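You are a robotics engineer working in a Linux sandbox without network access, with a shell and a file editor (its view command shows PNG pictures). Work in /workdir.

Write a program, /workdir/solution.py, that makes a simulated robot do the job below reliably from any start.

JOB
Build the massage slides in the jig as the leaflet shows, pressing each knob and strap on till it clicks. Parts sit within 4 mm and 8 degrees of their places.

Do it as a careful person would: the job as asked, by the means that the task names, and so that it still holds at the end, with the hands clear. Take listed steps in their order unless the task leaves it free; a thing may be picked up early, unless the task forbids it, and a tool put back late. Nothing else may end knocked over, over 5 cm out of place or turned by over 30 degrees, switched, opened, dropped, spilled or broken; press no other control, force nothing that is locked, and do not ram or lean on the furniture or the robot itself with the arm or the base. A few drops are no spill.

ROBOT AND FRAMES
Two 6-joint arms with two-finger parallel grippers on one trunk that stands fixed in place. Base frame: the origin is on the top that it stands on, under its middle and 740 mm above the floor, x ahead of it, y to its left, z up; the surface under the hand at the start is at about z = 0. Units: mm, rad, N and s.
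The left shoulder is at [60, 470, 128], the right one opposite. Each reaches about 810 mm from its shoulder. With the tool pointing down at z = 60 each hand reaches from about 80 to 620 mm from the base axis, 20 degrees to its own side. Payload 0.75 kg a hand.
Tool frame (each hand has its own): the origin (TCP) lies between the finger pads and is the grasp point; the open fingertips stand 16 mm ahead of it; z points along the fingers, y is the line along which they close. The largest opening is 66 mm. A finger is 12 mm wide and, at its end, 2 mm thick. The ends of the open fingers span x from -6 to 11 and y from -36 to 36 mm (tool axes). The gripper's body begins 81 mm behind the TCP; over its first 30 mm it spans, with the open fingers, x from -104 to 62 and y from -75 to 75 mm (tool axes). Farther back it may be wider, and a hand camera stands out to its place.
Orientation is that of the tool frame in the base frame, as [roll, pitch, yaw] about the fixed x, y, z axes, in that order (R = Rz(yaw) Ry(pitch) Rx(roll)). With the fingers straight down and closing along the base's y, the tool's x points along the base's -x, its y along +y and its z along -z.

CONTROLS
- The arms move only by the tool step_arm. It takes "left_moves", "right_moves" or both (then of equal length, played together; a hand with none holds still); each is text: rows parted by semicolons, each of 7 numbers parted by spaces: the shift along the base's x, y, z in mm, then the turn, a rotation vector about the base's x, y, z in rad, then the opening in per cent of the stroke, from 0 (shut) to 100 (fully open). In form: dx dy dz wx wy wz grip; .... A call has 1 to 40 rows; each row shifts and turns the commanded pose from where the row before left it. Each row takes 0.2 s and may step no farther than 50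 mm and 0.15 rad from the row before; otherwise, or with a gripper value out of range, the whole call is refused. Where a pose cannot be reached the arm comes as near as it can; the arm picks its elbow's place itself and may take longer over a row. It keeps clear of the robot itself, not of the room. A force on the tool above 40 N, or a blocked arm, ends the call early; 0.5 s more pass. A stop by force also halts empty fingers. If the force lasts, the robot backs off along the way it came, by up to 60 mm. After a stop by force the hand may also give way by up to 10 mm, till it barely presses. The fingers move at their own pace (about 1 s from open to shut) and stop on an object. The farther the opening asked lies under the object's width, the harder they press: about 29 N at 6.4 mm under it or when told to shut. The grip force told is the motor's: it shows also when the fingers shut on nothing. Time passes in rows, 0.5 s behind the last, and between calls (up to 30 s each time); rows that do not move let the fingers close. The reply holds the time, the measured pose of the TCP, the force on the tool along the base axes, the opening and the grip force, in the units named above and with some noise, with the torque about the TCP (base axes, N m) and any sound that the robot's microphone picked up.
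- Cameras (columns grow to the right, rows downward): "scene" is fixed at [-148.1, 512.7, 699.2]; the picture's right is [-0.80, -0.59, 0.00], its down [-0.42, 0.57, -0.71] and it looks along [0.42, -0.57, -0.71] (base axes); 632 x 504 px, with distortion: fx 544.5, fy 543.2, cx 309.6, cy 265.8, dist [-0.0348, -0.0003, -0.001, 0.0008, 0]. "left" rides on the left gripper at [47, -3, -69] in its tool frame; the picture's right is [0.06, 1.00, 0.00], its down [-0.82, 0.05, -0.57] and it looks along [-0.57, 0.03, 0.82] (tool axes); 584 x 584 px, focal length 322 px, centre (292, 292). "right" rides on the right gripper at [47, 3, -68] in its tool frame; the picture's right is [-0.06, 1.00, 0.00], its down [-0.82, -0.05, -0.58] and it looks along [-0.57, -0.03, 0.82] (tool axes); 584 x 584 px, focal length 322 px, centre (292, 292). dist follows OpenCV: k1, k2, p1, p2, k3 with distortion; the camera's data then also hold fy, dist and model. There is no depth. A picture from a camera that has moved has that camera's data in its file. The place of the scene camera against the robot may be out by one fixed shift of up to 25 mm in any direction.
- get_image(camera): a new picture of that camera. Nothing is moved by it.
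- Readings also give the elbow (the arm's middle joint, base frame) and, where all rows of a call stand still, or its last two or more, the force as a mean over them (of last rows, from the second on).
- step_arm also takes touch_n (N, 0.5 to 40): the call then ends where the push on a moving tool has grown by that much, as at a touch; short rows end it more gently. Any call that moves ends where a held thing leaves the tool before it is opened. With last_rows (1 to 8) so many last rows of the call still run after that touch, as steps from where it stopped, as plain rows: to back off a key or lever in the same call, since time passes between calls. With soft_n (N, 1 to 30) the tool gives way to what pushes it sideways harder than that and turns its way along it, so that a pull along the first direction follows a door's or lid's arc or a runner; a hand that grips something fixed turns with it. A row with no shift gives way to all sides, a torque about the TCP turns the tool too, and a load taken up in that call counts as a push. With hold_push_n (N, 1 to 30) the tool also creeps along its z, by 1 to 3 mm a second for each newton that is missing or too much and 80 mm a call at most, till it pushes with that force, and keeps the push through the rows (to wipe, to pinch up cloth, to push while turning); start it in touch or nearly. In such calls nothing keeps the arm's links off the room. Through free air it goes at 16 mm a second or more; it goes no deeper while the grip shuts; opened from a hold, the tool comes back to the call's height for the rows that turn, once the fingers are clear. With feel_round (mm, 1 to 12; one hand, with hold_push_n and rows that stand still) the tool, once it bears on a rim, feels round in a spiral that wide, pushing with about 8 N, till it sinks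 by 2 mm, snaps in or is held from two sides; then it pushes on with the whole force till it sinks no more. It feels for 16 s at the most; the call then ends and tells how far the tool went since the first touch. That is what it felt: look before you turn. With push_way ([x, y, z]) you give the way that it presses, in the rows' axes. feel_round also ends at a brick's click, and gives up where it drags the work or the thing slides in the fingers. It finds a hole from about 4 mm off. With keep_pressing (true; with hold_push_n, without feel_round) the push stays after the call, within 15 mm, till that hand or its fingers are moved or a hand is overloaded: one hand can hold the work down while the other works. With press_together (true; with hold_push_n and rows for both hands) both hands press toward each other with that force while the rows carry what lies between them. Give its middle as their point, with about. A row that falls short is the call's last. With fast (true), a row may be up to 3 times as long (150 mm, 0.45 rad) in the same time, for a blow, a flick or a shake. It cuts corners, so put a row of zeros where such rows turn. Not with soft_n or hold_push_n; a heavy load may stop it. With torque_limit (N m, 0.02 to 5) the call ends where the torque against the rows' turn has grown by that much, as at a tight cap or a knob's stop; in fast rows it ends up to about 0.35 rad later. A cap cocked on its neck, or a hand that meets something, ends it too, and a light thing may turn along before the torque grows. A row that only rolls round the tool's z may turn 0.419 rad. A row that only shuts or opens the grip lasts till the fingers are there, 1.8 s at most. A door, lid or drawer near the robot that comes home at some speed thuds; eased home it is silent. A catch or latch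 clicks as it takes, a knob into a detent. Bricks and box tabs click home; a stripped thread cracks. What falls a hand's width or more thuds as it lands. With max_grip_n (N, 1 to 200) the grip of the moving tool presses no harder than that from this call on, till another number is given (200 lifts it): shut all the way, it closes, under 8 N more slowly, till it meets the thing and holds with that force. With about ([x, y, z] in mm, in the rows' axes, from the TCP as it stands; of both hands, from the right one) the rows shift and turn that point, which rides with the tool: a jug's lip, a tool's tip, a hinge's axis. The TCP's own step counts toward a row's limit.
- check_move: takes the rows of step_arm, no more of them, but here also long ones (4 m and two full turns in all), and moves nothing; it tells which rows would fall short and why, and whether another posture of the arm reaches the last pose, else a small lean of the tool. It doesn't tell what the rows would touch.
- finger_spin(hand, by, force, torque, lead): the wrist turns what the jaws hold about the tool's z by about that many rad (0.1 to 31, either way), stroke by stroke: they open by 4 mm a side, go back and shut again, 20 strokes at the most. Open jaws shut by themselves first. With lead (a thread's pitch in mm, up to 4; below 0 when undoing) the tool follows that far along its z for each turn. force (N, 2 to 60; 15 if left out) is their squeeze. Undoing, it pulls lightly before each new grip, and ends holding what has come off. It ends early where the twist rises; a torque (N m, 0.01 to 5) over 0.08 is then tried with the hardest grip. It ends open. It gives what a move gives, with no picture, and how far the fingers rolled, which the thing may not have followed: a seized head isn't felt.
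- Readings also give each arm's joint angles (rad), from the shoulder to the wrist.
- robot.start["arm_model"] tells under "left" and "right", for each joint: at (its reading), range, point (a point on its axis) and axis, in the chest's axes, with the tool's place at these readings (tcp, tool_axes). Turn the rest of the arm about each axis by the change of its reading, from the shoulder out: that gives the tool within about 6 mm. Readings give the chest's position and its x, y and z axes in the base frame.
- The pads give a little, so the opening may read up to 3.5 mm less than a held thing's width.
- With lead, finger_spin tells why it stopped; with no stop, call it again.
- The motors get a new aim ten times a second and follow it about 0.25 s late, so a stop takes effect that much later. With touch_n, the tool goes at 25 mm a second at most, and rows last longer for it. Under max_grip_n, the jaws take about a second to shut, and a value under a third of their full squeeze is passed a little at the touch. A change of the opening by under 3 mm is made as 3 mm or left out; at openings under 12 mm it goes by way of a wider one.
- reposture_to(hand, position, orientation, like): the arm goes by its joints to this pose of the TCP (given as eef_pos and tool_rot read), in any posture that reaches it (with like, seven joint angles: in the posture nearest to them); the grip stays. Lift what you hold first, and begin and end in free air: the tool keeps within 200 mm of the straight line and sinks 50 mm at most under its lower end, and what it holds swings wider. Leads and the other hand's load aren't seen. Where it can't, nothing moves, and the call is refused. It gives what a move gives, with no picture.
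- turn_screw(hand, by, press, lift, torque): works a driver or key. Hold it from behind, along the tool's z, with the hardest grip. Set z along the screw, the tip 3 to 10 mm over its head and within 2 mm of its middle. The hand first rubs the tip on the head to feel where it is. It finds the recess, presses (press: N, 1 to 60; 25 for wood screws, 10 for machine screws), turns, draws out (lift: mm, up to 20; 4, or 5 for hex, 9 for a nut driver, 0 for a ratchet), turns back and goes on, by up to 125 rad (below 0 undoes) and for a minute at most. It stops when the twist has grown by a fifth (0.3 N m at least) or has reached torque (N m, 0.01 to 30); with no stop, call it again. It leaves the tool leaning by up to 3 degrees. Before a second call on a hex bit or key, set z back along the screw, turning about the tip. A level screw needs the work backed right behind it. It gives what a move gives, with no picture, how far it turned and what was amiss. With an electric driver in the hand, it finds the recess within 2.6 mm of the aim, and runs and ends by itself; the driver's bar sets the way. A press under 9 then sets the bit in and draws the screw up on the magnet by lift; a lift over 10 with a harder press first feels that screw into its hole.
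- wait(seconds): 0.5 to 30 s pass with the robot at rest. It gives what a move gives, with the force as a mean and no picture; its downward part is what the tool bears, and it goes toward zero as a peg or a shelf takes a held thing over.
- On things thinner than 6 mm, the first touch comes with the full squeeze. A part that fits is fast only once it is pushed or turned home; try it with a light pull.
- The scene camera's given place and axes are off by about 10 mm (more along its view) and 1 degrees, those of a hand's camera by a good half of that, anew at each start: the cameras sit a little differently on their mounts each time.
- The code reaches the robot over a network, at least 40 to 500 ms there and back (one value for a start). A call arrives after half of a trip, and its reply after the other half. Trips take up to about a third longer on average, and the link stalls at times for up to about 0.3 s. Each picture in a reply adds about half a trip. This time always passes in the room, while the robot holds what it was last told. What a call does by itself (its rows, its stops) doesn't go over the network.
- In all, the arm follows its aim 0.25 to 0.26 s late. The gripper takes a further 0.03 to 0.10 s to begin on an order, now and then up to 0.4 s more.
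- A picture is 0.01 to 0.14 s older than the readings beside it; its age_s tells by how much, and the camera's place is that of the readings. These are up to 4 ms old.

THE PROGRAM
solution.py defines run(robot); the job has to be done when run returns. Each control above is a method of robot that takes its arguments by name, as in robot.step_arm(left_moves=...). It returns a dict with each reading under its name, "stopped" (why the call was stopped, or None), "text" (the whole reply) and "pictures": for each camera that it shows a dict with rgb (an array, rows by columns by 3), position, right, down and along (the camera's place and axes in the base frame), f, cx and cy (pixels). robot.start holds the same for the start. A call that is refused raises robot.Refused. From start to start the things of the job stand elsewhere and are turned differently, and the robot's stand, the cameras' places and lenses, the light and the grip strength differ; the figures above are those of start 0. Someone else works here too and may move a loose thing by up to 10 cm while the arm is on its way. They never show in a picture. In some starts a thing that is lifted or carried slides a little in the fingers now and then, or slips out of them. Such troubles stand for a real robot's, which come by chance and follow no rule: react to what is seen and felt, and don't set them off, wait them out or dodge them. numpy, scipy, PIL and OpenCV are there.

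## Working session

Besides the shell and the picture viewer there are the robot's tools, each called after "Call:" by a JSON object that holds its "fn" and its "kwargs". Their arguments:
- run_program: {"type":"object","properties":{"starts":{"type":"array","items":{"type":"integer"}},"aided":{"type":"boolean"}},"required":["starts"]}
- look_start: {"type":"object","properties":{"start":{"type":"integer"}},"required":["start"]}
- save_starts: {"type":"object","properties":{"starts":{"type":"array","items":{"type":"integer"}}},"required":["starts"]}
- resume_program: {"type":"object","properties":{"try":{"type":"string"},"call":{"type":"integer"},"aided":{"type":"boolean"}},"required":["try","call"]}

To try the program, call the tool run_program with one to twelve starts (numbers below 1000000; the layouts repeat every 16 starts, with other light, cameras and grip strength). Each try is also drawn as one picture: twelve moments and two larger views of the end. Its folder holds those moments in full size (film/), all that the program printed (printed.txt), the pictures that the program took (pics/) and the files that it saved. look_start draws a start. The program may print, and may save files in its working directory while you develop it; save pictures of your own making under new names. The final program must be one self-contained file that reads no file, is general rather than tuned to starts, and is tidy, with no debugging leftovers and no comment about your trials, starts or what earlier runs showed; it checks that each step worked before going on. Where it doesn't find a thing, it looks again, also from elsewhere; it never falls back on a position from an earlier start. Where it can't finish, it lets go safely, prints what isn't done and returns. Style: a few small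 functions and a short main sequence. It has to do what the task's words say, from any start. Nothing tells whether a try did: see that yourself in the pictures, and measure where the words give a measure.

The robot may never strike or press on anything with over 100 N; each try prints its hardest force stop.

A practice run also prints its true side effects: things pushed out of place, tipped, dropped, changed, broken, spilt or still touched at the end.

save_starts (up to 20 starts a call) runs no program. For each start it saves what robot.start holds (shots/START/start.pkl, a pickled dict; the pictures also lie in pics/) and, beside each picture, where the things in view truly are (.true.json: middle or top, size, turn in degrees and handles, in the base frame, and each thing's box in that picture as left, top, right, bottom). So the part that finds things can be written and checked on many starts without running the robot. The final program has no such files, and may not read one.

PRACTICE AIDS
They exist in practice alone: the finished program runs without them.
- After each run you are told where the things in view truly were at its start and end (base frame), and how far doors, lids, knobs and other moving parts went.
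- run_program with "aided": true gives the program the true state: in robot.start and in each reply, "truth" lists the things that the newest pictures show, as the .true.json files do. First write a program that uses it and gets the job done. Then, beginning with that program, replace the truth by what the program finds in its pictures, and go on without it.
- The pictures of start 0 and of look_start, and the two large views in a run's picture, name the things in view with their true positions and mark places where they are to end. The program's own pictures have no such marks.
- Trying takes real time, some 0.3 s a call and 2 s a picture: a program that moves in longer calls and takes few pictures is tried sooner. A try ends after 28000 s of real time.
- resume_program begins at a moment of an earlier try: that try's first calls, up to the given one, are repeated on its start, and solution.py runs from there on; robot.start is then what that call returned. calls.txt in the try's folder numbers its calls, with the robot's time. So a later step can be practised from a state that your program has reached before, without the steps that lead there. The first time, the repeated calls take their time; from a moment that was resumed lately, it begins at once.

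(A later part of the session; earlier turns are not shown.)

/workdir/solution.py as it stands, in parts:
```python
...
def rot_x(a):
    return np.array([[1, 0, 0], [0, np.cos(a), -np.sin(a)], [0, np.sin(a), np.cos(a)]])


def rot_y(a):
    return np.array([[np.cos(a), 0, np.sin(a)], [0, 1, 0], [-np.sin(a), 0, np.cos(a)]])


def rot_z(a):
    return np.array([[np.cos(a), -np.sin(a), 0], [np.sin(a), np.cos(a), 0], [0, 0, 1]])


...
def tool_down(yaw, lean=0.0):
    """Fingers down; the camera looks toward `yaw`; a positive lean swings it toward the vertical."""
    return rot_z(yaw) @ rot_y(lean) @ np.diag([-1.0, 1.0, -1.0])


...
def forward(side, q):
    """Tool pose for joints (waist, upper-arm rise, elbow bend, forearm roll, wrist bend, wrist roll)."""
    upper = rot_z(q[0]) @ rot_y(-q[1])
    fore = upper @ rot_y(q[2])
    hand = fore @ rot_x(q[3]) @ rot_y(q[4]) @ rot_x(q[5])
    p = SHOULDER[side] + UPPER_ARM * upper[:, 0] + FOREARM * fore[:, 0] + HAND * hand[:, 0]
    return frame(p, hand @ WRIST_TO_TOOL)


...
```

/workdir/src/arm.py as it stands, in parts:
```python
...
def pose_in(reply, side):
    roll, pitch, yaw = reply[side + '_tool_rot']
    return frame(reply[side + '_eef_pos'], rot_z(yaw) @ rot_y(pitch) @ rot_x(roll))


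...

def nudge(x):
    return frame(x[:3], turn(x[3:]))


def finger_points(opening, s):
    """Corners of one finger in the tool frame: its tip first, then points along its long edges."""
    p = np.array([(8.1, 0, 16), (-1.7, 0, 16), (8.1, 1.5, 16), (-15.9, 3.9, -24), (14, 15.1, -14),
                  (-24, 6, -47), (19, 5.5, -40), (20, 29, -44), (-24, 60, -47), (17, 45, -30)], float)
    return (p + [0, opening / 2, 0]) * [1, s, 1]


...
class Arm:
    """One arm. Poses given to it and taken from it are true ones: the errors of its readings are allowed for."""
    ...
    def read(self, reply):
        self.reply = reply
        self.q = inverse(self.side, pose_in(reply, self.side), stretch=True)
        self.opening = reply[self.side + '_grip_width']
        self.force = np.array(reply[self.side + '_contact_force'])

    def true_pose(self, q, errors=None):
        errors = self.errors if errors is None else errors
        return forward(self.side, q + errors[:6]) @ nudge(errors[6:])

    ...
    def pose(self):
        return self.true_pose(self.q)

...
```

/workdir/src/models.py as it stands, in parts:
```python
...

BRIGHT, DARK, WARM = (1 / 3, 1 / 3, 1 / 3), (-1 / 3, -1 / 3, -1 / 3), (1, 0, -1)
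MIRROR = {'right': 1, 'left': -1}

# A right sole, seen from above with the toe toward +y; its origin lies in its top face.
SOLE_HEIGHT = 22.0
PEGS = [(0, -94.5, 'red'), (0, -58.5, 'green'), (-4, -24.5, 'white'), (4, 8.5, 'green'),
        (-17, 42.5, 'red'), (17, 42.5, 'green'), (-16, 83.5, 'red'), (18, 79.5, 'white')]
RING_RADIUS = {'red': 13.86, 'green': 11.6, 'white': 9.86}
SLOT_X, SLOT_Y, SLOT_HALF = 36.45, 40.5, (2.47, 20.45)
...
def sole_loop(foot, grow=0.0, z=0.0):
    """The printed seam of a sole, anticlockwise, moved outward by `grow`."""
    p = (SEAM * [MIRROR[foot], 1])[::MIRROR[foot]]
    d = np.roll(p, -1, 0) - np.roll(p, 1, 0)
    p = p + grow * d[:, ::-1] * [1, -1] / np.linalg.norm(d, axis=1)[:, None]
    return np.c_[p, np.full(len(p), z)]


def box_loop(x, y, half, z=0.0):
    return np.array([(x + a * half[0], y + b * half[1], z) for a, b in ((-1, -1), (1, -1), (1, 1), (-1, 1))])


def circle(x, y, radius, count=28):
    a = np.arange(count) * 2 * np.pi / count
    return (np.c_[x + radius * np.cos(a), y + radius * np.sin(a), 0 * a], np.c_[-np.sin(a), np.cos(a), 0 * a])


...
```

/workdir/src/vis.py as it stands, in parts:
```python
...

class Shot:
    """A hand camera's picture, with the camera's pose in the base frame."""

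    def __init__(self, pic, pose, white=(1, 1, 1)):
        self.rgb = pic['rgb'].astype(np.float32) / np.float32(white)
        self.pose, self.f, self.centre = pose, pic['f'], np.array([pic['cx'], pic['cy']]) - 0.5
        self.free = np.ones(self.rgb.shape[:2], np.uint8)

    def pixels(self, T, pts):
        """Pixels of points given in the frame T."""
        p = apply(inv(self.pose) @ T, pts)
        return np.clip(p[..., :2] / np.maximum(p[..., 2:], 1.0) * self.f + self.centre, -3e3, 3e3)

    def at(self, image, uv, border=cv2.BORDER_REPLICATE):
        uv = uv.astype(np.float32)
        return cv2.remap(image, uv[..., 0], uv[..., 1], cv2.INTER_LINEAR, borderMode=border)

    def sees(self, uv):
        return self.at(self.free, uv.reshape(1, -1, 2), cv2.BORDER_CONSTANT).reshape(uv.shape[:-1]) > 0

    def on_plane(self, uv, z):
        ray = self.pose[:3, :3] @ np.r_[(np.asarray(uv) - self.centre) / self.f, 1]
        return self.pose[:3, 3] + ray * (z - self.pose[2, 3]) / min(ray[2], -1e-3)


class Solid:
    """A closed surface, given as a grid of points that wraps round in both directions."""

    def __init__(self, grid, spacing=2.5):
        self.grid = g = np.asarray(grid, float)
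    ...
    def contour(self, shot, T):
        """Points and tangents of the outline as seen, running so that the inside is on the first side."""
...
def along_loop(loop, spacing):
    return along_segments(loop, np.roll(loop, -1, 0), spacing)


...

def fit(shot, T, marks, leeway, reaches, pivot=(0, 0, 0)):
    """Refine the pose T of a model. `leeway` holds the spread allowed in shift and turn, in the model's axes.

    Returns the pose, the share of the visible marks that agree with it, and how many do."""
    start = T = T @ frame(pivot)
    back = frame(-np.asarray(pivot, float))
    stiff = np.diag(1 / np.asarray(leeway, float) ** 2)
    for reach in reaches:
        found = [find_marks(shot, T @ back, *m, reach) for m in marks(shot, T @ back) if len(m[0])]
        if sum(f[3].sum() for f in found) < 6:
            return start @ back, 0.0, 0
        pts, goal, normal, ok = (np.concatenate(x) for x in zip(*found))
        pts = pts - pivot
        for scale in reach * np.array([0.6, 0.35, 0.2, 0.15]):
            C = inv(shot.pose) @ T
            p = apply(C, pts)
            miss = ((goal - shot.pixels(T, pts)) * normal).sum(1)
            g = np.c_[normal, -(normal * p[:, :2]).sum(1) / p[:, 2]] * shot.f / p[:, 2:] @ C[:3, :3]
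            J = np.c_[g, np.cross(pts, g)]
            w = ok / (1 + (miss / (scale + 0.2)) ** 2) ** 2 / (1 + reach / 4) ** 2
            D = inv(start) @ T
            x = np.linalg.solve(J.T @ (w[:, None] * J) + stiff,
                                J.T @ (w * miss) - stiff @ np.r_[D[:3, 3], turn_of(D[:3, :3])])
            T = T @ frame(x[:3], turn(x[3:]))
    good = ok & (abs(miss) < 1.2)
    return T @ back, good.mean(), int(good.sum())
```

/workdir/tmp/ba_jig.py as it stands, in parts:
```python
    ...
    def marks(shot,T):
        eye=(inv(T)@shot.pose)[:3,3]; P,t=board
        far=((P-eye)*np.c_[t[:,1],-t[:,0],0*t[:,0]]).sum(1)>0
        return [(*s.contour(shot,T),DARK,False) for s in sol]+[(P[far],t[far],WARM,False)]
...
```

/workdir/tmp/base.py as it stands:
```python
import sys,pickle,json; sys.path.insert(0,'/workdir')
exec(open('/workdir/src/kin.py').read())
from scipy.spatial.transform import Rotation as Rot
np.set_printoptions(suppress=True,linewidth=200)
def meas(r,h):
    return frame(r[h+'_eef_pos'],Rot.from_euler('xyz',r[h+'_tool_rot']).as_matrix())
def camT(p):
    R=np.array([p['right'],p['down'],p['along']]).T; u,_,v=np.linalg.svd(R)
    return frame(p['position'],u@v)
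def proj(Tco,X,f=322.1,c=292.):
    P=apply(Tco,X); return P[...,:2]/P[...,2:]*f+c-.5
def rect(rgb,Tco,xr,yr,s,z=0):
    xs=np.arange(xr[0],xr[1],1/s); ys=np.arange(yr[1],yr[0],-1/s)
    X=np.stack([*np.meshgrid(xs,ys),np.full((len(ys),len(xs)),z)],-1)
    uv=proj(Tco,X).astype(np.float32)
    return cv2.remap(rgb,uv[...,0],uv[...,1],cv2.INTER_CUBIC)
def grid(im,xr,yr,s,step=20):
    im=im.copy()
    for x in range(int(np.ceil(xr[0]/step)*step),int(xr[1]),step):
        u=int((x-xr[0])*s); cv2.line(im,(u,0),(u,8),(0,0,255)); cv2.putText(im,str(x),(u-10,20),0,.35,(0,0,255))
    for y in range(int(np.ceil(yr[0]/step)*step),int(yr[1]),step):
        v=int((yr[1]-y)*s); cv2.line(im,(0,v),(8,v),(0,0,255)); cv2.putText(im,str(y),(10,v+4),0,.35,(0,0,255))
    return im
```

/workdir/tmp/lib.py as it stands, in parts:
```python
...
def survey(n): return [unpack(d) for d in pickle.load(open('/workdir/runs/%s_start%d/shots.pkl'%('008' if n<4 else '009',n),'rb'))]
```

View /workdir/tmp/a.png

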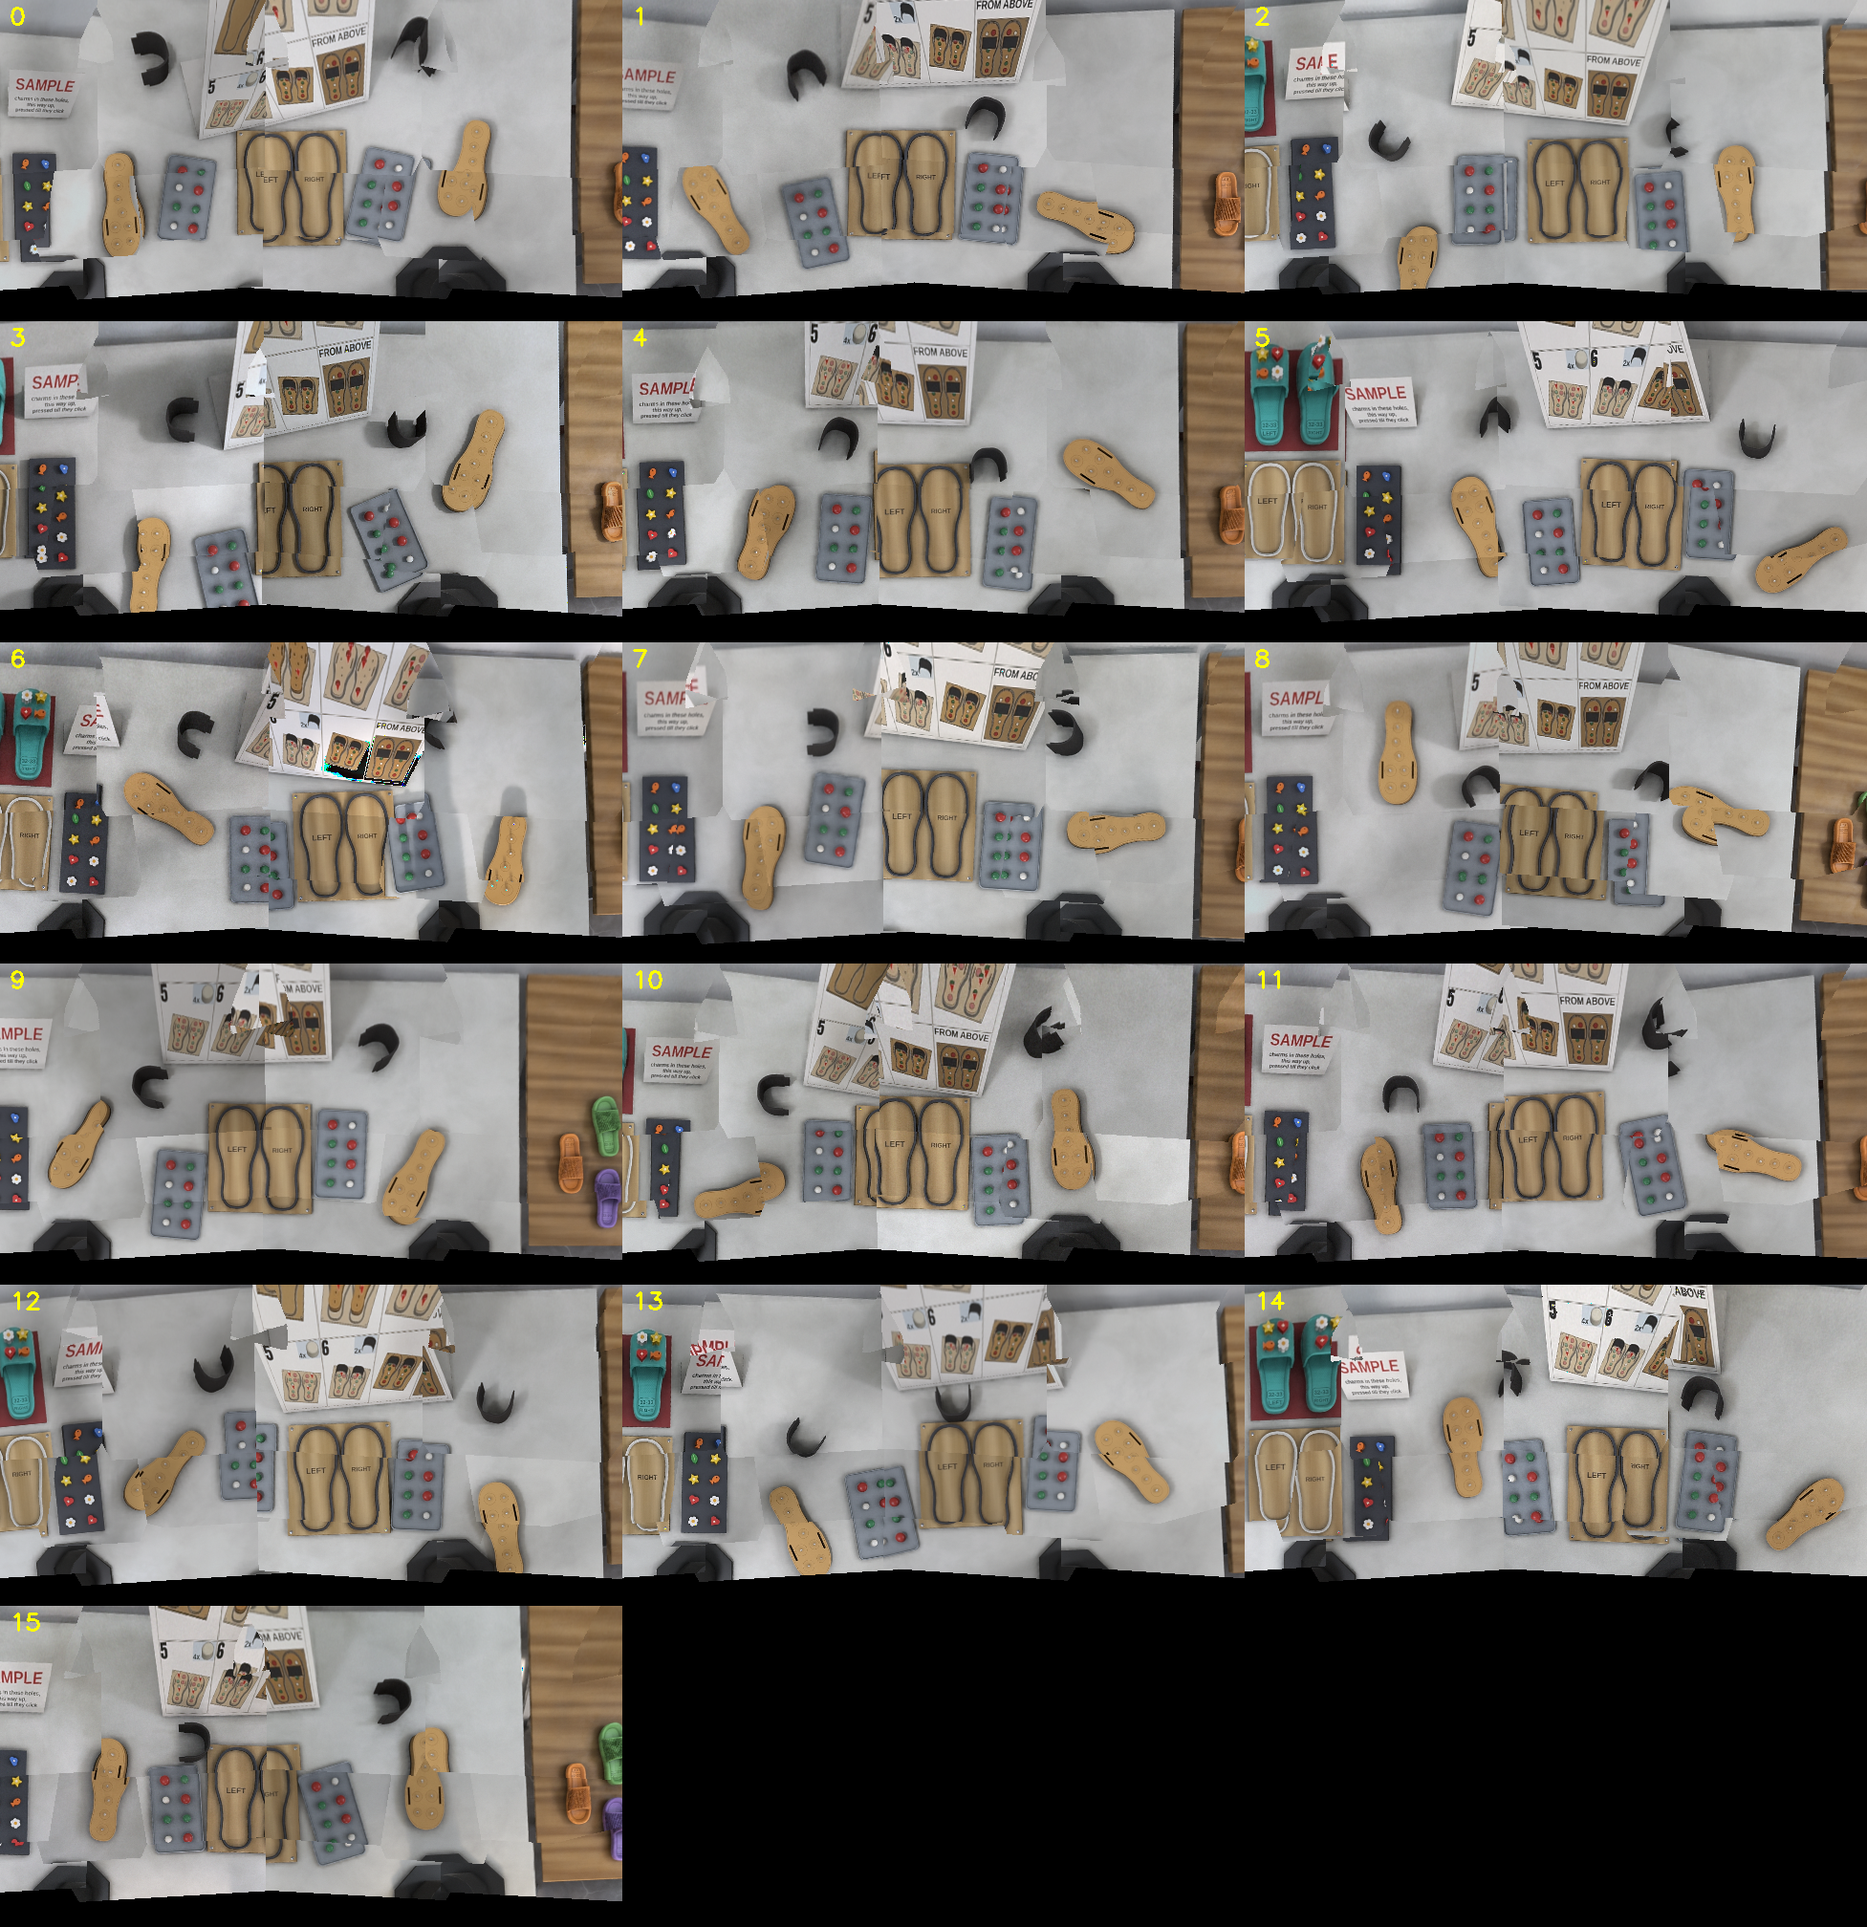

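View /workdir/tmp/b.png

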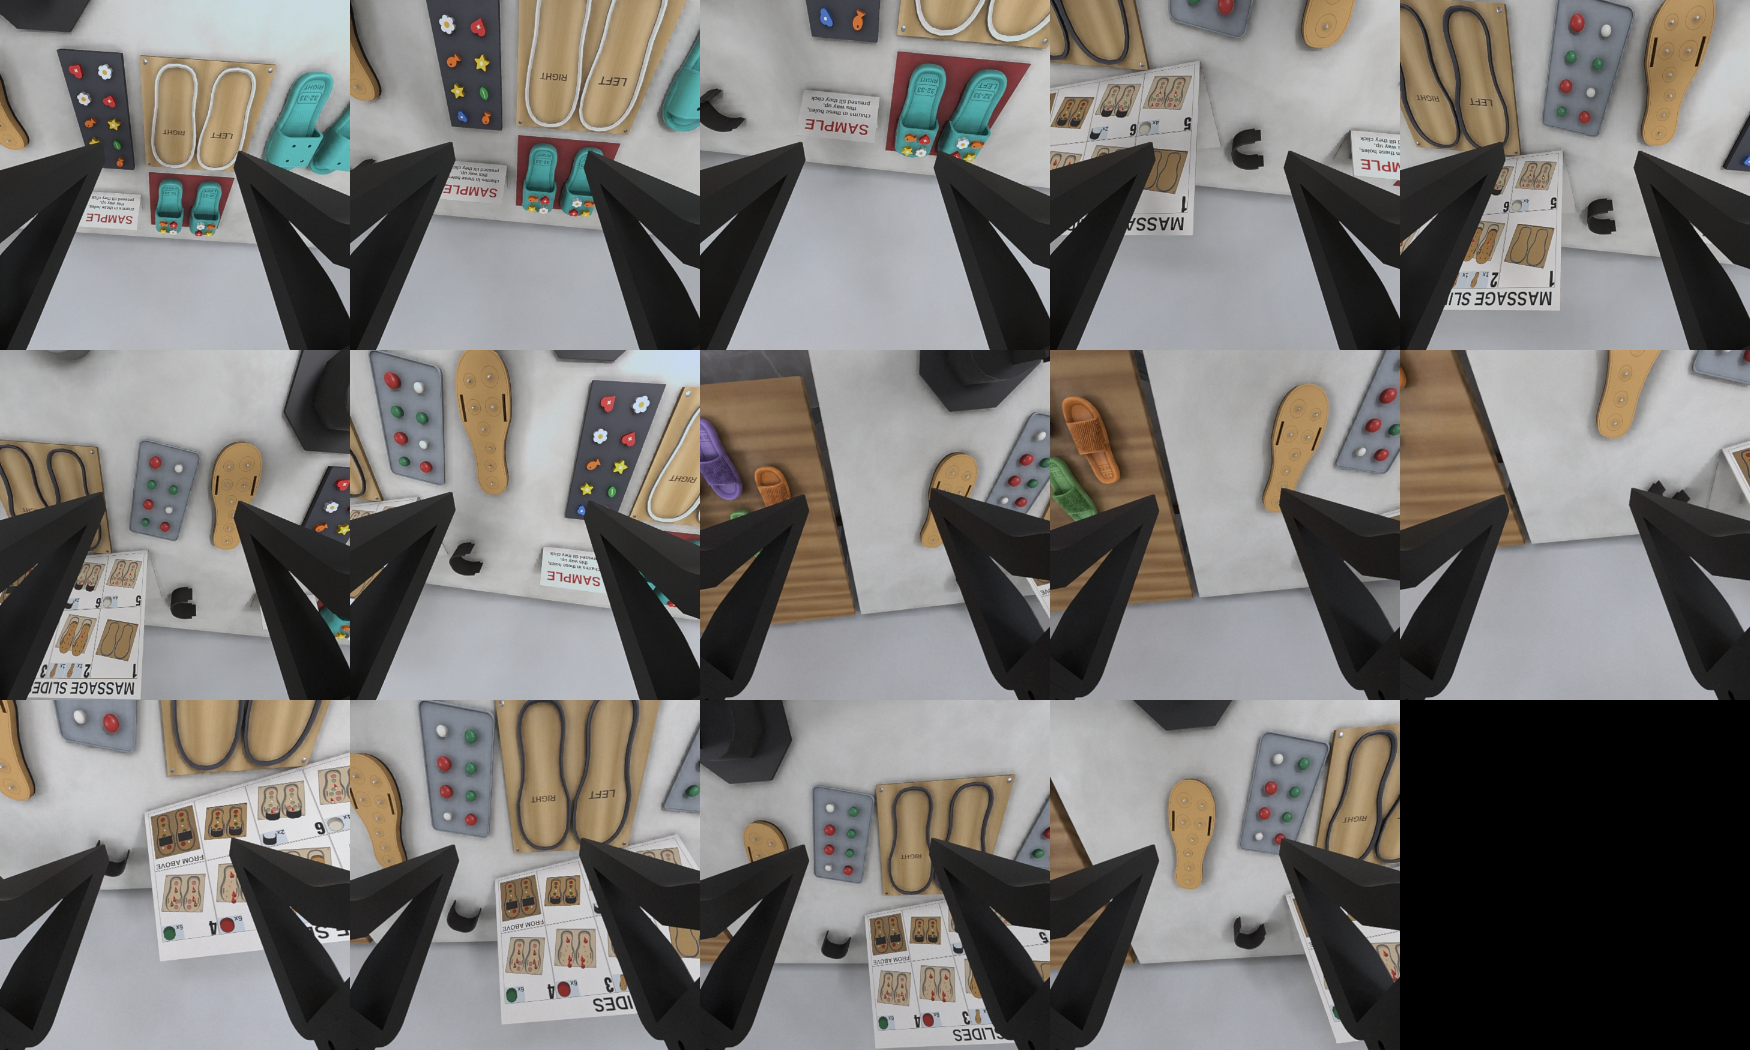

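```bash
cd /workdir && cat tmp/ba_jig.py | head -24; cat tmp/cal.py; cat > tmp/t3.py <<'EOF'
exec(open('/workdir/tmp/lib.py').read())
for n in (0,4,6,7,13):
  for s in survey(n)[::3]:
    v=s.rgb.mean(2)[s.free>0]; print(n,s.side,np.percentile(v,[10,30,50,70,80,90,98]).round(), end=' | ')
  print()
print(survey(0)[4].truth[0]); print([t for t in survey(0)[4].truth if 'strap' in str(t)])
EOF
python3 tmp/t3.py
```

```text
exec(open('/workdir/tmp/base.py').read()); exec(open('src/vis.py').read()); exec(open('src/models.py').read())
log=pickle.load(open('runs/006_start9/log.pkl','rb'))
pics=[e for e in log if e['kind']=='pic' and e['tag']=='jig']
fing={h:[e for e in log if e['kind']=='pic' and e['tag']=='finger' and e['h']==h] for h in ('left','right')}
free={}
for h in fing:
    m=(fing[h][0]['pic']['rgb'].mean(2)<70).astype(np.uint8); m[:200]=0; m[575:,150:430]=0
    free[h]=1-cv2.dilate(m,np.ones((9,9),np.uint8)); free[h][:3]=0; free[h][-3:]=0; free[h][:,:3]=0; free[h][:,-3:]=0
def model(par):
    px,a,b,hz,bx,by,y0=par
    sol=[Solid(np.array([sole_loop(f,g,z)+[px*MIRROR[f],0,0] for g,z in ((a,0),(a,hz),(b,hz),(b,0))]),5) for f in MIRROR]
    board=along_loop(box_loop(0,y0,(bx,by)),8)
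    def marks(shot,T):
        eye=(inv(T)@shot.pose)[:3,3]; P,t=board
        far=((P-eye)*np.c_[t[:,1],-t[:,0],0*t[:,0]]).sum(1)>0
        return [(*s.contour(shot,T),DARK,False) for s in sol]+[(P[far],t[far],WARM,False)]
    return marks
par=np.array([56,4.2,9.2,6,125,135,0.]); mk=model(par)
J0=frame([315,0,6],rot_z(np.radians(-91.5)))
V=[]
for e in pics:
    s=Shot(e['pic'],camT(e['pic'])); s.free=free[e['h']]
    T,sh,n=fit(s,J0,mk,[15,15,5,.03,.03,.05],(20,20,12,8,5,3))
    V.append([s,T,e]); print('%.2f'%sh,end=' ')
exec(open('/workdir/tmp/base.py').read())
J=pickle.load(open('tmp/jig_ba2.pkl','rb')); _,S=pickle.load(open('tmp/sole2.pkl','rb'))
obs=[(0,C,e) for k,(C,e) in enumerate(J) if k not in (1,17,23)]
for C,e in S: obs.append((1 if e['h']=='right' else 2, C@np.diag([1 if e['h']=='right' else -1,1,1,1.]),e))
XN={h:inv(meas(e['r'],h))@camT(e['pic']) for _,_,e in obs for h in [e['h']]}
def dT(x): return frame(x[:3],turn(x[3:]))
O0=[frame([315,0,6],rot_z(np.radians(-91.5))),frame([272,-390,22],rot_z(np.radians(63))),frame([350,450,22],rot_z(np.radians(58)))]
pre=[(o,C,e['h'],inverse(e['h'],camT(e['pic'])@inv(XN[e['h']])),inverse(e['h'],e['cmd'])) for o,C,e in obs]
def grav(h,q):
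    T=forward(h,q); a=q[1]; b=q[1]-q[2]; z=T[:3,2]
    d=np.array([np.cos(q[0]),np.sin(q[0]),0]); 
    J=np.array([(forward(h,q+1e-4*np.eye(6)[j])[:3,2]-z)[2]/1e-4 for j in range(6)])
    return np.array([0,np.cos(a)*.6+np.cos(b)*.4,np.cos(b),J[3],J[4],0])
pre=[(*p,grav(p[2],p[3])) for p in pre]
def res(x,mode,show=False):
    O=[O0[i]@frame([x[3*i],x[3*i+1],x[9] if i==0 else 0],rot_z(x[3*i+2])) for i in range(3)]; out=[]
    for o,C,h,q,qc,g in pre:
        p=x[10:46] if h=='left' else x[46:82]
        qq=q.copy()
        if mode>=1: qq=qq+p[6:12]
        if mode>=2: qq=qq+p[12:18]*g
        if mode>=3: qq=qq+p[18:24]*(qc-q)*10
        Tc=forward(h,qq)@XN[h]@dT(p[:6])
        if mode>=1: Tc=frame(p[24:27])@Tc
        M=O[o]@inv(C); 
        k=np.array([0,0,150.]); out.append(np.r_[apply(Tc,k)-apply(M,k),turn_of(Tc[:3,:3]@M[:3,:3].T)*200])
    out=np.array(out)
    if show: return out
    return np.r_[out.ravel(),x*np.r_[[.001]*10,([.01]*3+[5]*3+[5]*18+[.3]*3+[1]*9)*2]]
for mode in range(4):
    s=optimize.least_squares(res,np.zeros(82),args=(mode,),loss='soft_l1',x_scale='jac',max_nfev=15)
    r=res(s.x,mode,True); print('mode',mode,'rms mm',r[:,:3].std(0).round(2),'deg',np.degrees(r[:,3:].std(0)/200).round(2),'max',abs(r[:,:3]).max().round(1),'objs',s.x[:10].round(3))
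    for p in (s.x[10:46],s.x[46:]): print('  X',p[:3].round(1),np.degrees(p[3:6]).round(2),'q',np.degrees(p[6:12]).round(2),'g',np.degrees(p[12:18]).round(2),'f',p[18:24].round(3),p[24:27].round(1))
0 left [ 67. 141. 173. 184. 187. 207. 213.] | 0 left [103. 152. 166. 172. 177. 190. 199.] | 0 left [ 85. 139. 173. 184. 187. 198. 215.] | 0 right [101. 149. 175. 183. 189. 195. 200.] | 0 right [ 41. 124. 156. 175. 181. 188. 193.] | 
4 left [ 51. 127. 166. 178. 184. 199. 206.] | 4 left [106. 160. 169. 175. 178. 184. 193.] | 4 left [ 77. 143. 177. 195. 199. 205. 223.] | 4 right [ 98. 136. 166. 172. 175. 179. 183.] | 4 right [ 86. 129. 172. 189. 193. 199. 207.] | 
6 left [ 58. 128. 174. 183. 189. 198. 206.] | 6 left [109. 155. 177. 185. 188. 192. 217.] | 6 left [ 70. 129. 155. 171. 176. 181. 198.] | 6 right [ 93. 153. 169. 175. 182. 194. 202.] | 6 right [ 56. 117. 150. 172. 186. 195. 208.] | 
7 left [ 51. 128. 166. 196. 200. 205. 212.] | 7 left [101. 164. 187. 198. 203. 208. 223.] | 7 left [ 67. 127. 162. 182. 187. 192. 200.] | 7 right [ 96. 158. 188. 196. 205. 209. 213.] | 7 right [ 50. 134. 175. 195. 202. 220. 234.] | 
13 left [ 52. 125. 160. 173. 185. 194. 199.] | 13 left [ 77. 164. 172. 183. 189. 194. 207.] | 13 left [ 68. 144. 161. 170. 178. 185. 213.] | 13 right [114. 164. 170. 184. 193. 196. 200.] | 13 right [ 68. 126. 156. 176. 181. 187. 195.] | 
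{'name': 'left-foot massage sole', 'centre': [277.0, 312.0, 15.0], 'size': [92.0, 243.0, 29.0], 'yaw': 94.0, 'tilt': 0, 'foot_top_z': [0.0, 29.0]}
[{'name': 'sandal strap', 'centre': [606.0, 232.0, 26.0], 'size': [79.0, 52.0, 69.0], 'yaw': 15.0, 'tilt': 90, 'foot_top_z': [0.0, 52.0]}]
```

```bash
cd /workdir && cp -r src tmp/src_old && cat > src/kin.py <<'EOF'
from collections import namedtuple
from itertools import product

import cv2
import numpy as np
from scipy import ndimage, optimize
from scipy.spatial.transform import Rotation

# ---------------------------------------------------------------- geometry (all of it also takes stacks of poses)

X, Y, Z = range(3)


def rot(axis, angle):
    R = np.zeros(np.shape(angle) + (3, 3))
    i, j = (axis + 1) % 3, (axis + 2) % 3
    R[..., axis, axis] = 1
    R[..., i, i] = R[..., j, j] = np.cos(angle)
    R[..., j, i], R[..., i, j] = np.sin(angle), -np.sin(angle)
    return R


def turn(vec):
    return Rotation.from_rotvec(vec).as_matrix()


def turn_of(R):
    return Rotation.from_matrix(R).as_rotvec()


def frame(p=(0, 0, 0), R=np.eye(3)):
    T = np.zeros(np.broadcast_shapes(np.shape(p)[:-1], np.shape(R)[:-2]) + (4, 4))
    T[..., :3, :3], T[..., :3, 3], T[..., 3, 3] = R, p, 1
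    return T


def inv(T):
    return np.linalg.inv(T)


def apply(T, pts):
    return np.asarray(pts, float) @ np.swapaxes(T[..., :3, :3], -1, -2) + (T[:3, 3] if T.ndim == 2 else T[..., None, :3, 3])


def nudge(x):
    return frame(x[..., :3], turn(x[..., 3:]))


def gap(A, B):
    """The shift and turn that lead from pose A to pose B, in A's axes."""
    D = inv(A) @ B
    return np.concatenate([D[..., :3, 3], turn_of(D[..., :3, :3])], -1)


def raised(T, height):
    return frame((0, 0, height)) @ T


def yaw_of(T):
    return np.arctan2(T[..., 1, 0], T[..., 0, 0])


def norm(v):
    return np.linalg.norm(v, axis=-1)


def tool_down(yaw, lean=0.0):
    """Fingers down; the camera looks toward `yaw`; a positive lean swings it toward the vertical."""
    return rot(Z, yaw) @ rot(Y, lean) @ np.diag([-1.0, 1.0, -1.0])


# ---------------------------------------------------------------- arm kinematics

UPPER_ARM, FOREARM, HAND = 305.9, 300.0, 199.7
SHOULDER = {'left': np.array([60.0, 470.0, 128.0]), 'right': np.array([60.0, -470.0, 128.0])}
WRIST_TO_TOOL = np.array([[0, 0, 1.0], [0, 1.0, 0], [-1.0, 0, 0]])


def forward(side, q):
    """Tool pose for joints (waist, upper-arm rise, elbow bend, forearm roll, wrist bend, wrist roll)."""
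    upper = rot(Z, q[..., 0]) @ rot(Y, -q[..., 1])
    fore = upper @ rot(Y, q[..., 2])
    hand = fore @ rot(X, q[..., 3]) @ rot(Y, q[..., 4]) @ rot(X, q[..., 5])
    return frame(SHOULDER[side] + UPPER_ARM * upper[..., 0] + FOREARM * fore[..., 0] + HAND * hand[..., 0],
                 hand @ WRIST_TO_TOOL)


def inverse(side, T):
    """Joints for a tool pose, with the elbow up; for a pose that is too far, those of the straight arm."""
    hand = T[..., :3, :3] @ WRIST_TO_TOOL.T
    d = T[..., :3, 3] - HAND * hand[..., 0] - SHOULDER[side]
    c = np.clip((norm(d) ** 2 - UPPER_ARM ** 2 - FOREARM ** 2) / (2 * UPPER_ARM * FOREARM), -1, 1)
    waist, bend = np.arctan2(d[..., 1], d[..., 0]), np.arccos(c)
    rise = np.arctan2(d[..., 2], norm(d[..., :2])) + np.arctan2(FOREARM * np.sin(bend), UPPER_ARM + FOREARM * c)
    W = rot(Y, rise - bend) @ rot(Z, -waist) @ hand
    return np.stack([waist, rise, bend, np.arctan2(W[..., 1, 0], -W[..., 2, 0]),
                     np.arccos(np.clip(W[..., 0, 0], -1, 1)), np.arctan2(W[..., 0, 1], W[..., 0, 2])], -1)
EOF
python3 - <<'EOF'
import re
s=open('/workdir/src/vis.py').read()
s=s.replace('''class Shot:
    """A hand camera's picture, with the camera's pose in the base frame."""

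    def __init__(self, pic, pose, white=(1, 1, 1)):
        self.rgb = pic['rgb'].astype(np.float32) / np.float32(white)
        self.pose, self.f, self.centre = pose, pic['f'], np.array([pic['cx'], pic['cy']]) - 0.5
        self.free = np.ones(self.rgb.shape[:2], np.uint8)
''','''Fit = namedtuple('Fit', 'pose share count weight shot')


class Shot:
    """A hand camera's picture, balanced so that the table looks grey, with the camera's pose in the base frame."""

    def __init__(self, pic, arm, q):
        self.arm, self.q, self.opening, self.raw = arm, q, arm.opening, pic['rgb']
        self.f, self.centre = pic['f'], np.array([pic['cx'], pic['cy']]) - 0.5
        self.develop()

    def develop(self):
        """Apply what is known by now about the arm and its camera."""
        self.tool = self.arm.true_pose(self.q)
        self.pose = self.tool @ self.arm.mount
        self.free = np.ones(self.raw.shape[:2], np.uint8)
        for s in (-1, 1):
            corners = self.pixels(self.tool, finger_points(self.opening, s)).astype(np.int32)
            cv2.fillConvexPoly(self.free, cv2.convexHull(corners), 0)
        self.free = cv2.erode(self.free, np.ones((7, 7), np.uint8), borderValue=0)
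        self.rgb = self.raw / np.float32(self.arm.white)
        self.rgb *= 185 / np.percentile(self.rgb[self.free > 0][::7].mean(1), 80)

    def tone(self, name):
        """How far each pixel is of that tone, from -1 to 1; 0 where the fingers are in the way."""
        rgb = cv2.GaussianBlur(self.rgb, (0, 0), 1.0)
        v = rgb.mean(2)
        return (np.clip(np.min(TONES[name](*np.moveaxis(rgb, 2, 0) / (v + 8), v), 0), -1, 1) * self.free).astype(np.float32)
''')
s=s.replace('''        ray = self.pose[:3, :3] @ np.r_[(np.asarray(uv) - self.centre) / self.f, 1]
        return self.pose[:3, 3] + ray * (z - self.pose[2, 3]) / min(ray[2], -1e-3)
''','''        ray = self.pose[:3, :3] @ np.r_[(np.asarray(uv) - self.centre) / self.f, 1]
        return self.pose[:3, 3] + ray * (z - self.pose[2, 3]) / min(ray[2], -1e-3)

    def from_above(self, image, z, xs, ys):
        """The image as it would lie on the level z, on a grid of x (rows) and y (columns)."""
        pts = np.stack(np.broadcast_arrays(xs[:, None], ys[None], z), -1)
        return self.at(image, self.pixels(np.eye(4), pts), cv2.BORDER_CONSTANT)
''')
s=s.replace('''
    Returns the pose, the share of the visible marks that agree with it, and how many do."""''','''
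    Gives the pose, the share of the visible marks that agree with it, how many do, and how firmly they fix it."""''')
s=s.replace('''    start = T = T @ frame(pivot)
    back = frame(-np.asarray(pivot, float))
    stiff''','''    start = T
    stiff''').replace('T @ back','T').replace('return start @ back, 0.0, 0','return Fit(start, 0.0, 0, None, shot)').replace('        pts = pts - pivot\n','').replace(', pivot=(0, 0, 0)','')
s=s.replace('''            D = inv(start) @ T
            x = np.linalg.solve(J.T @ (w[:, None] * J) + stiff,
                                J.T @ (w * miss) - stiff @ np.r_[D[:3, 3], turn_of(D[:3, :3])])
            T = T @ frame(x[:3], turn(x[3:]))
''','''            weight = J.T @ (w[:, None] * J) + stiff
            T = T @ nudge(np.linalg.solve(weight, J.T @ (w * miss) - stiff @ gap(start, T)))
''').replace('return T, good.mean(), int(good.sum())','return Fit(T, good.mean(), int(good.sum()), weight, shot)')
s+='''

def search(shot, probes, near, spread, yaws, cell=4.0):
    """Slide and turn a pattern over the table. `probes` holds (tone, points on one level, weight).

    Gives the best few (score, pose); a pattern that is wholly in view and right scores 1."""
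    half = int(max(norm(pts[:, :2]).max() for _, pts, _ in probes) / cell) + 1
    steps = cell * np.arange(-half - spread // cell, half + spread // cell + 1)
    tones = {name: shot.tone(name) for name in {p[0] for p in probes}}
    views = [shot.from_above(tones[name], pts[0, 2], near[0] + steps, near[1] + steps) for name, pts, _ in probes]
    scores = np.zeros((len(yaws), len(steps) - 2 * half, len(steps) - 2 * half), np.float32)
    for (k, yaw), (view, (_, pts, weight)) in product(enumerate(yaws), zip(views, probes)):
        kernel = np.zeros((2 * half + 1,) * 2, np.float32)
        np.add.at(kernel, tuple((np.rint(pts @ rot(Z, yaw).T / cell).astype(int) + half).T[:2]), weight / len(pts))
        scores[k] += cv2.matchTemplate(view, kernel, cv2.TM_CCORR)
    scores /= sum(abs(p[2]) for p in probes)
    best, found = scores.max(0), []
    for _ in range(3):
        i, j = np.unravel_index(best.argmax(), best.shape)
        place = (near[0] + steps[half + i], near[1] + steps[half + j], 0)
        found.append((float(best[i, j]), frame(place, rot(Z, yaws[scores[:, i, j].argmax()]))))
        best[np.hypot(*np.ogrid[-i:len(best) - i, -j:len(best) - j]) < 0.7 * half] = -1
    return found
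'''
s=s.replace('''Fit = namedtuple(''','''BRIGHT, DARK, WARM = (1 / 3, 1 / 3, 1 / 3), (-1 / 3, -1 / 3, -1 / 3), (1, 0, -1)
TONES = {       # conditions on a pixel's shares of red, green and blue and on its brightness
    'tan': lambda r, g, b, v: [(r - b - 0.27) / 0.1, (g - 0.75) / 0.08, (r - g - 0.05) / 0.05],
    'dark': lambda r, g, b, v: [(85 - v) / 20, (0.35 - abs(r - b)) / 0.1],
    'red': lambda r, g, b, v: [(r - g - 0.6) / 0.2, (0.25 - g + b) / 0.1],
    'green': lambda r, g, b, v: [(g - r - 0.3) / 0.15],
    'tray': lambda r, g, b, v: [(b - r - 0.06) / 0.04, (0.4 - b + r) / 0.1, (v - 75) / 15, (175 - v) / 15]}
Fit = namedtuple(''')
open('/workdir/src/vis.py','w').write(s)
m=open('/workdir/src/models.py').read()
m=m.replace("BRIGHT, DARK, WARM = (1 / 3, 1 / 3, 1 / 3), (-1 / 3, -1 / 3, -1 / 3), (1, 0, -1)\n","")
m+='''

def moved(pts, x=0.0, y=0.0, z=0.0):
    return np.asarray(pts, float) + (x, y, z)


# The jig; its origin lies in the middle of the board's top, and its axes are those of the soles in it.
JIG_HEIGHT, JIG_HALF, POCKET_X = 10.0, (124.6, 134.0), 55.4
RIMS = [Solid([moved(sole_loop(foot, grow, z), POCKET_X * MIRROR[foot])
               for grow, z in ((4.2, 0), (4.2, 6.6), (10.2, 6.6), (10.2, 0))], 5) for foot in MIRROR]


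def both_pockets(grow, z):
    return np.vstack([moved(sole_loop(foot, grow, z), POCKET_X * MIRROR[foot]) for foot in MIRROR])


JIG_PROBES = [('dark', both_pockets(7.2, 15), 2), ('dark', both_pockets(-8, 10), -1), ('tan', both_pockets(-12, 10), 1),
              ('tan', along_loop(box_loop(0, 0, (140, 150)), 10)[0], -1)]


def jig_marks(shot, T):
    pts, tangents = along_loop(box_loop(0, -0.6, JIG_HALF), 8)
    far = np.cross(pts - (inv(T) @ shot.pose)[:3, 3], tangents)[:, 2] > 0
    return [(*rim.contour(shot, T), DARK, False) for rim in RIMS] + [(pts[far], tangents[far], WARM, False)]
'''
open('/workdir/src/models.py','w').write(m)
a=open('/workdir/src/arm.py').read()
a=a.replace('rot_z(yaw) @ rot_y(pitch) @ rot_x(roll)','rot(Z, yaw) @ rot(Y, pitch) @ rot(X, roll)').replace(', stretch=True','')
a=a.replace('''def nudge(x):
    return frame(x[:3], turn(x[3:]))


''','')
open('/workdir/src/arm.py','w').write(a)
EOF
cat > tmp/lib.py <<'EOF'
import sys,pickle,json,glob,time
for _p in ('kin','vis','models','arm'): exec(open('/workdir/src/%s.py'%_p).read())
np.set_printoptions(suppress=True,linewidth=200,precision=2)
def loadpic(path):
    p=json.load(open(path.replace('.png','.json'))); p['rgb']=cv2.imread(path)[...,::-1].copy(); return p
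def save(name,rgb): cv2.imwrite('/workdir/tmp/'+name,np.clip(rgb,0,255).astype(np.uint8)[...,::-1])
def tile(ims,n):
    h=max(i.shape[0] for i in ims); w=max(i.shape[1] for i in ims)
    ims=[np.pad(i,((0,h-i.shape[0]),(0,w-i.shape[1]),(0,0))) for i in ims]
    ims+= [np.zeros_like(ims[0])]*(-len(ims)%n)
    return np.vstack([np.hstack(ims[i:i+n]) for i in range(0,len(ims),n)])
def fake_arm(d):
    a=Arm.__new__(Arm); a.side=d['side']; a.errors=d['errors'].copy(); a.mount=d['mount']; a.white=d['white']; a.opening=d['opening']; a.sag=np.zeros(6); a.sightings=[]; return a
def unpack(d,arm=None):
    a=arm or fake_arm(d); a.opening=d['opening']
    s=Shot(dict(rgb=d['rgb'],f=322.1,cx=292.,cy=292.),a,d['q']); s.truth=d['truth']; s.n=d['n']; s.side=d['side']; s.d=d
    return s
def survey(n):
    D=pickle.load(open('/workdir/runs/%s_start%d/shots.pkl'%('008' if n<4 else '009',n),'rb'))
    arms={d['side']:fake_arm(d) for d in D}
    return [unpack(d,arms[d['side']]) for d in D],arms
def mosaic(shots,xr=(-50,800),yr=(-900,900),s=0.8,z=5):
    xs=np.arange(xr[1],xr[0],-1/s); ys=np.arange(yr[1],yr[0],-1/s)
    Y,X=np.meshgrid(ys,xs); P=np.stack([X,Y,0*X+z],-1)
    out=np.zeros(X.shape+(3,)); best=np.full(X.shape,1e9)
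    for sh in shots:
        uv=sh.pixels(np.eye(4),P); ok=sh.at(sh.free,uv,cv2.BORDER_CONSTANT)>0
        d=np.linalg.norm(P-sh.pose[:3,3],axis=-1); ok&=(d<best)&(apply(inv(sh.pose),P)[...,2]>10)
        out[ok]=sh.at(sh.rgb,uv)[ok]; best[ok]=d[ok]
    return out.clip(0,255)
def draw(shot,T,marks,im=None,c=(0,255,0),k=1):
    im=cv2.resize(shot.rgb.clip(0,255).astype(np.uint8),None,fx=k,fy=k,interpolation=cv2.INTER_CUBIC) if im is None else im
    for m in marks(shot,T):
        if len(m[0]):
            for u in (shot.pixels(T,m[0])+.5)*k-.5: cv2.circle(im,tuple((u*4).round().astype(int).tolist()),2,c,-1,cv2.LINE_AA,2)
    return im
def crop(im,uv,r):
    u,v=int(uv[0]),int(uv[1]); im=np.pad(im,((r,r),(r,r),(0,0))); u=min(max(u,0),im.shape[1]-2*r); v=min(max(v,0),im.shape[0]-2*r); return im[v:v+2*r,u:u+2*r]
EOF
cat > tmp/t4.py <<'EOF'
exec(open('/workdir/tmp/lib.py').read())
for n in range(16):
    S,arms=survey(n); t=time.time(); o=[]
    for i,s in enumerate(S):
        sc,T=search(s,JIG_PROBES,(330,0),520,np.radians(np.arange(-120,-59,5)),5)[0]
        if sc>.2:
            f=fit(s,raised(T,10),jig_marks,[15,15,15,.06,.06,.06],(10,10,6,4,3,2))
            o.append('%d:%.2f/%.2f/%d'%(i,sc,f.share,f.count))
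    print(n,' '.join(o),'%.1fs'%(time.time()-t))
EOF
python3 tmp/t4.py
```

```text
0 4:0.39/0.89/427 5:0.29/0.85/213 10:0.34/0.88/259 11:0.65/0.90/521 12:0.48/0.96/440 13:0.40/0.83/234 1.0s
1 3:0.22/0.84/179 4:0.54/0.90/457 5:0.40/0.90/287 10:0.28/0.95/219 11:0.77/0.94/516 12:0.65/0.94/486 1.0s
2 4:0.33/0.84/176 5:0.22/0.81/95 10:0.25/0.95/212 11:0.74/0.93/571 12:0.87/0.94/678 13:0.41/0.83/269 1.0s
3 4:0.32/0.83/202 5:0.25/0.82/132 10:0.21/0.72/136 11:0.60/0.62/316 12:0.68/0.86/515 1.0s
4 4:0.36/0.87/207 10:0.23/0.89/174 11:0.69/0.94/521 12:0.77/0.92/584 13:0.24/0.90/113 1.0s
5 8:0.21/0.89/126 10:0.29/0.97/248 11:0.69/0.98/553 12:0.77/0.97/599 13:0.74/0.93/651 1.0s
6 10:0.21/0.96/199 11:0.56/0.99/567 12:0.64/0.96/685 13:0.48/0.88/299 0.9s
7 0:0.25/0.57/95 4:0.45/0.87/314 5:0.29/0.81/179 10:0.36/0.92/280 11:0.73/0.95/641 12:0.65/0.94/547 13:0.43/0.85/312 1.0s
8 4:0.38/0.85/237 5:0.23/0.90/132 10:0.22/0.99/182 11:0.66/0.92/501 12:0.66/0.93/616 13:0.29/0.53/106 1.0s
9 3:0.23/0.96/188 4:0.71/0.97/524 5:0.58/0.99/411 10:0.20/0.92/159 11:0.60/0.93/436 12:0.53/0.96/343 1.0s
10 4:0.34/0.89/405 5:0.24/0.44/148 10:0.31/0.89/243 11:0.76/0.90/517 12:0.64/0.94/511 13:0.39/0.84/219 1.0s
11 4:0.50/0.89/341 5:0.34/0.85/163 10:0.34/0.91/266 11:0.68/0.95/632 12:0.60/0.94/556 13:0.29/0.85/290 1.0s
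12 4:0.37/0.76/258 5:0.26/0.79/142 10:0.27/0.93/235 11:0.66/0.91/565 12:0.78/0.91/621 13:0.55/0.88/382 1.0s
13 4:0.24/0.84/134 10:0.32/0.90/237 11:0.79/0.91/580 12:0.82/0.91/652 13:0.50/0.91/405 1.0s
14 10:0.26/0.97/231 11:0.65/0.97/527 12:0.71/0.95/619 13:0.55/0.95/539 0.9s
15 3:0.21/0.89/167 4:0.67/0.96/499 5:0.59/0.98/390 11:0.47/0.93/339 12:0.42/0.94/288 1.0s
```

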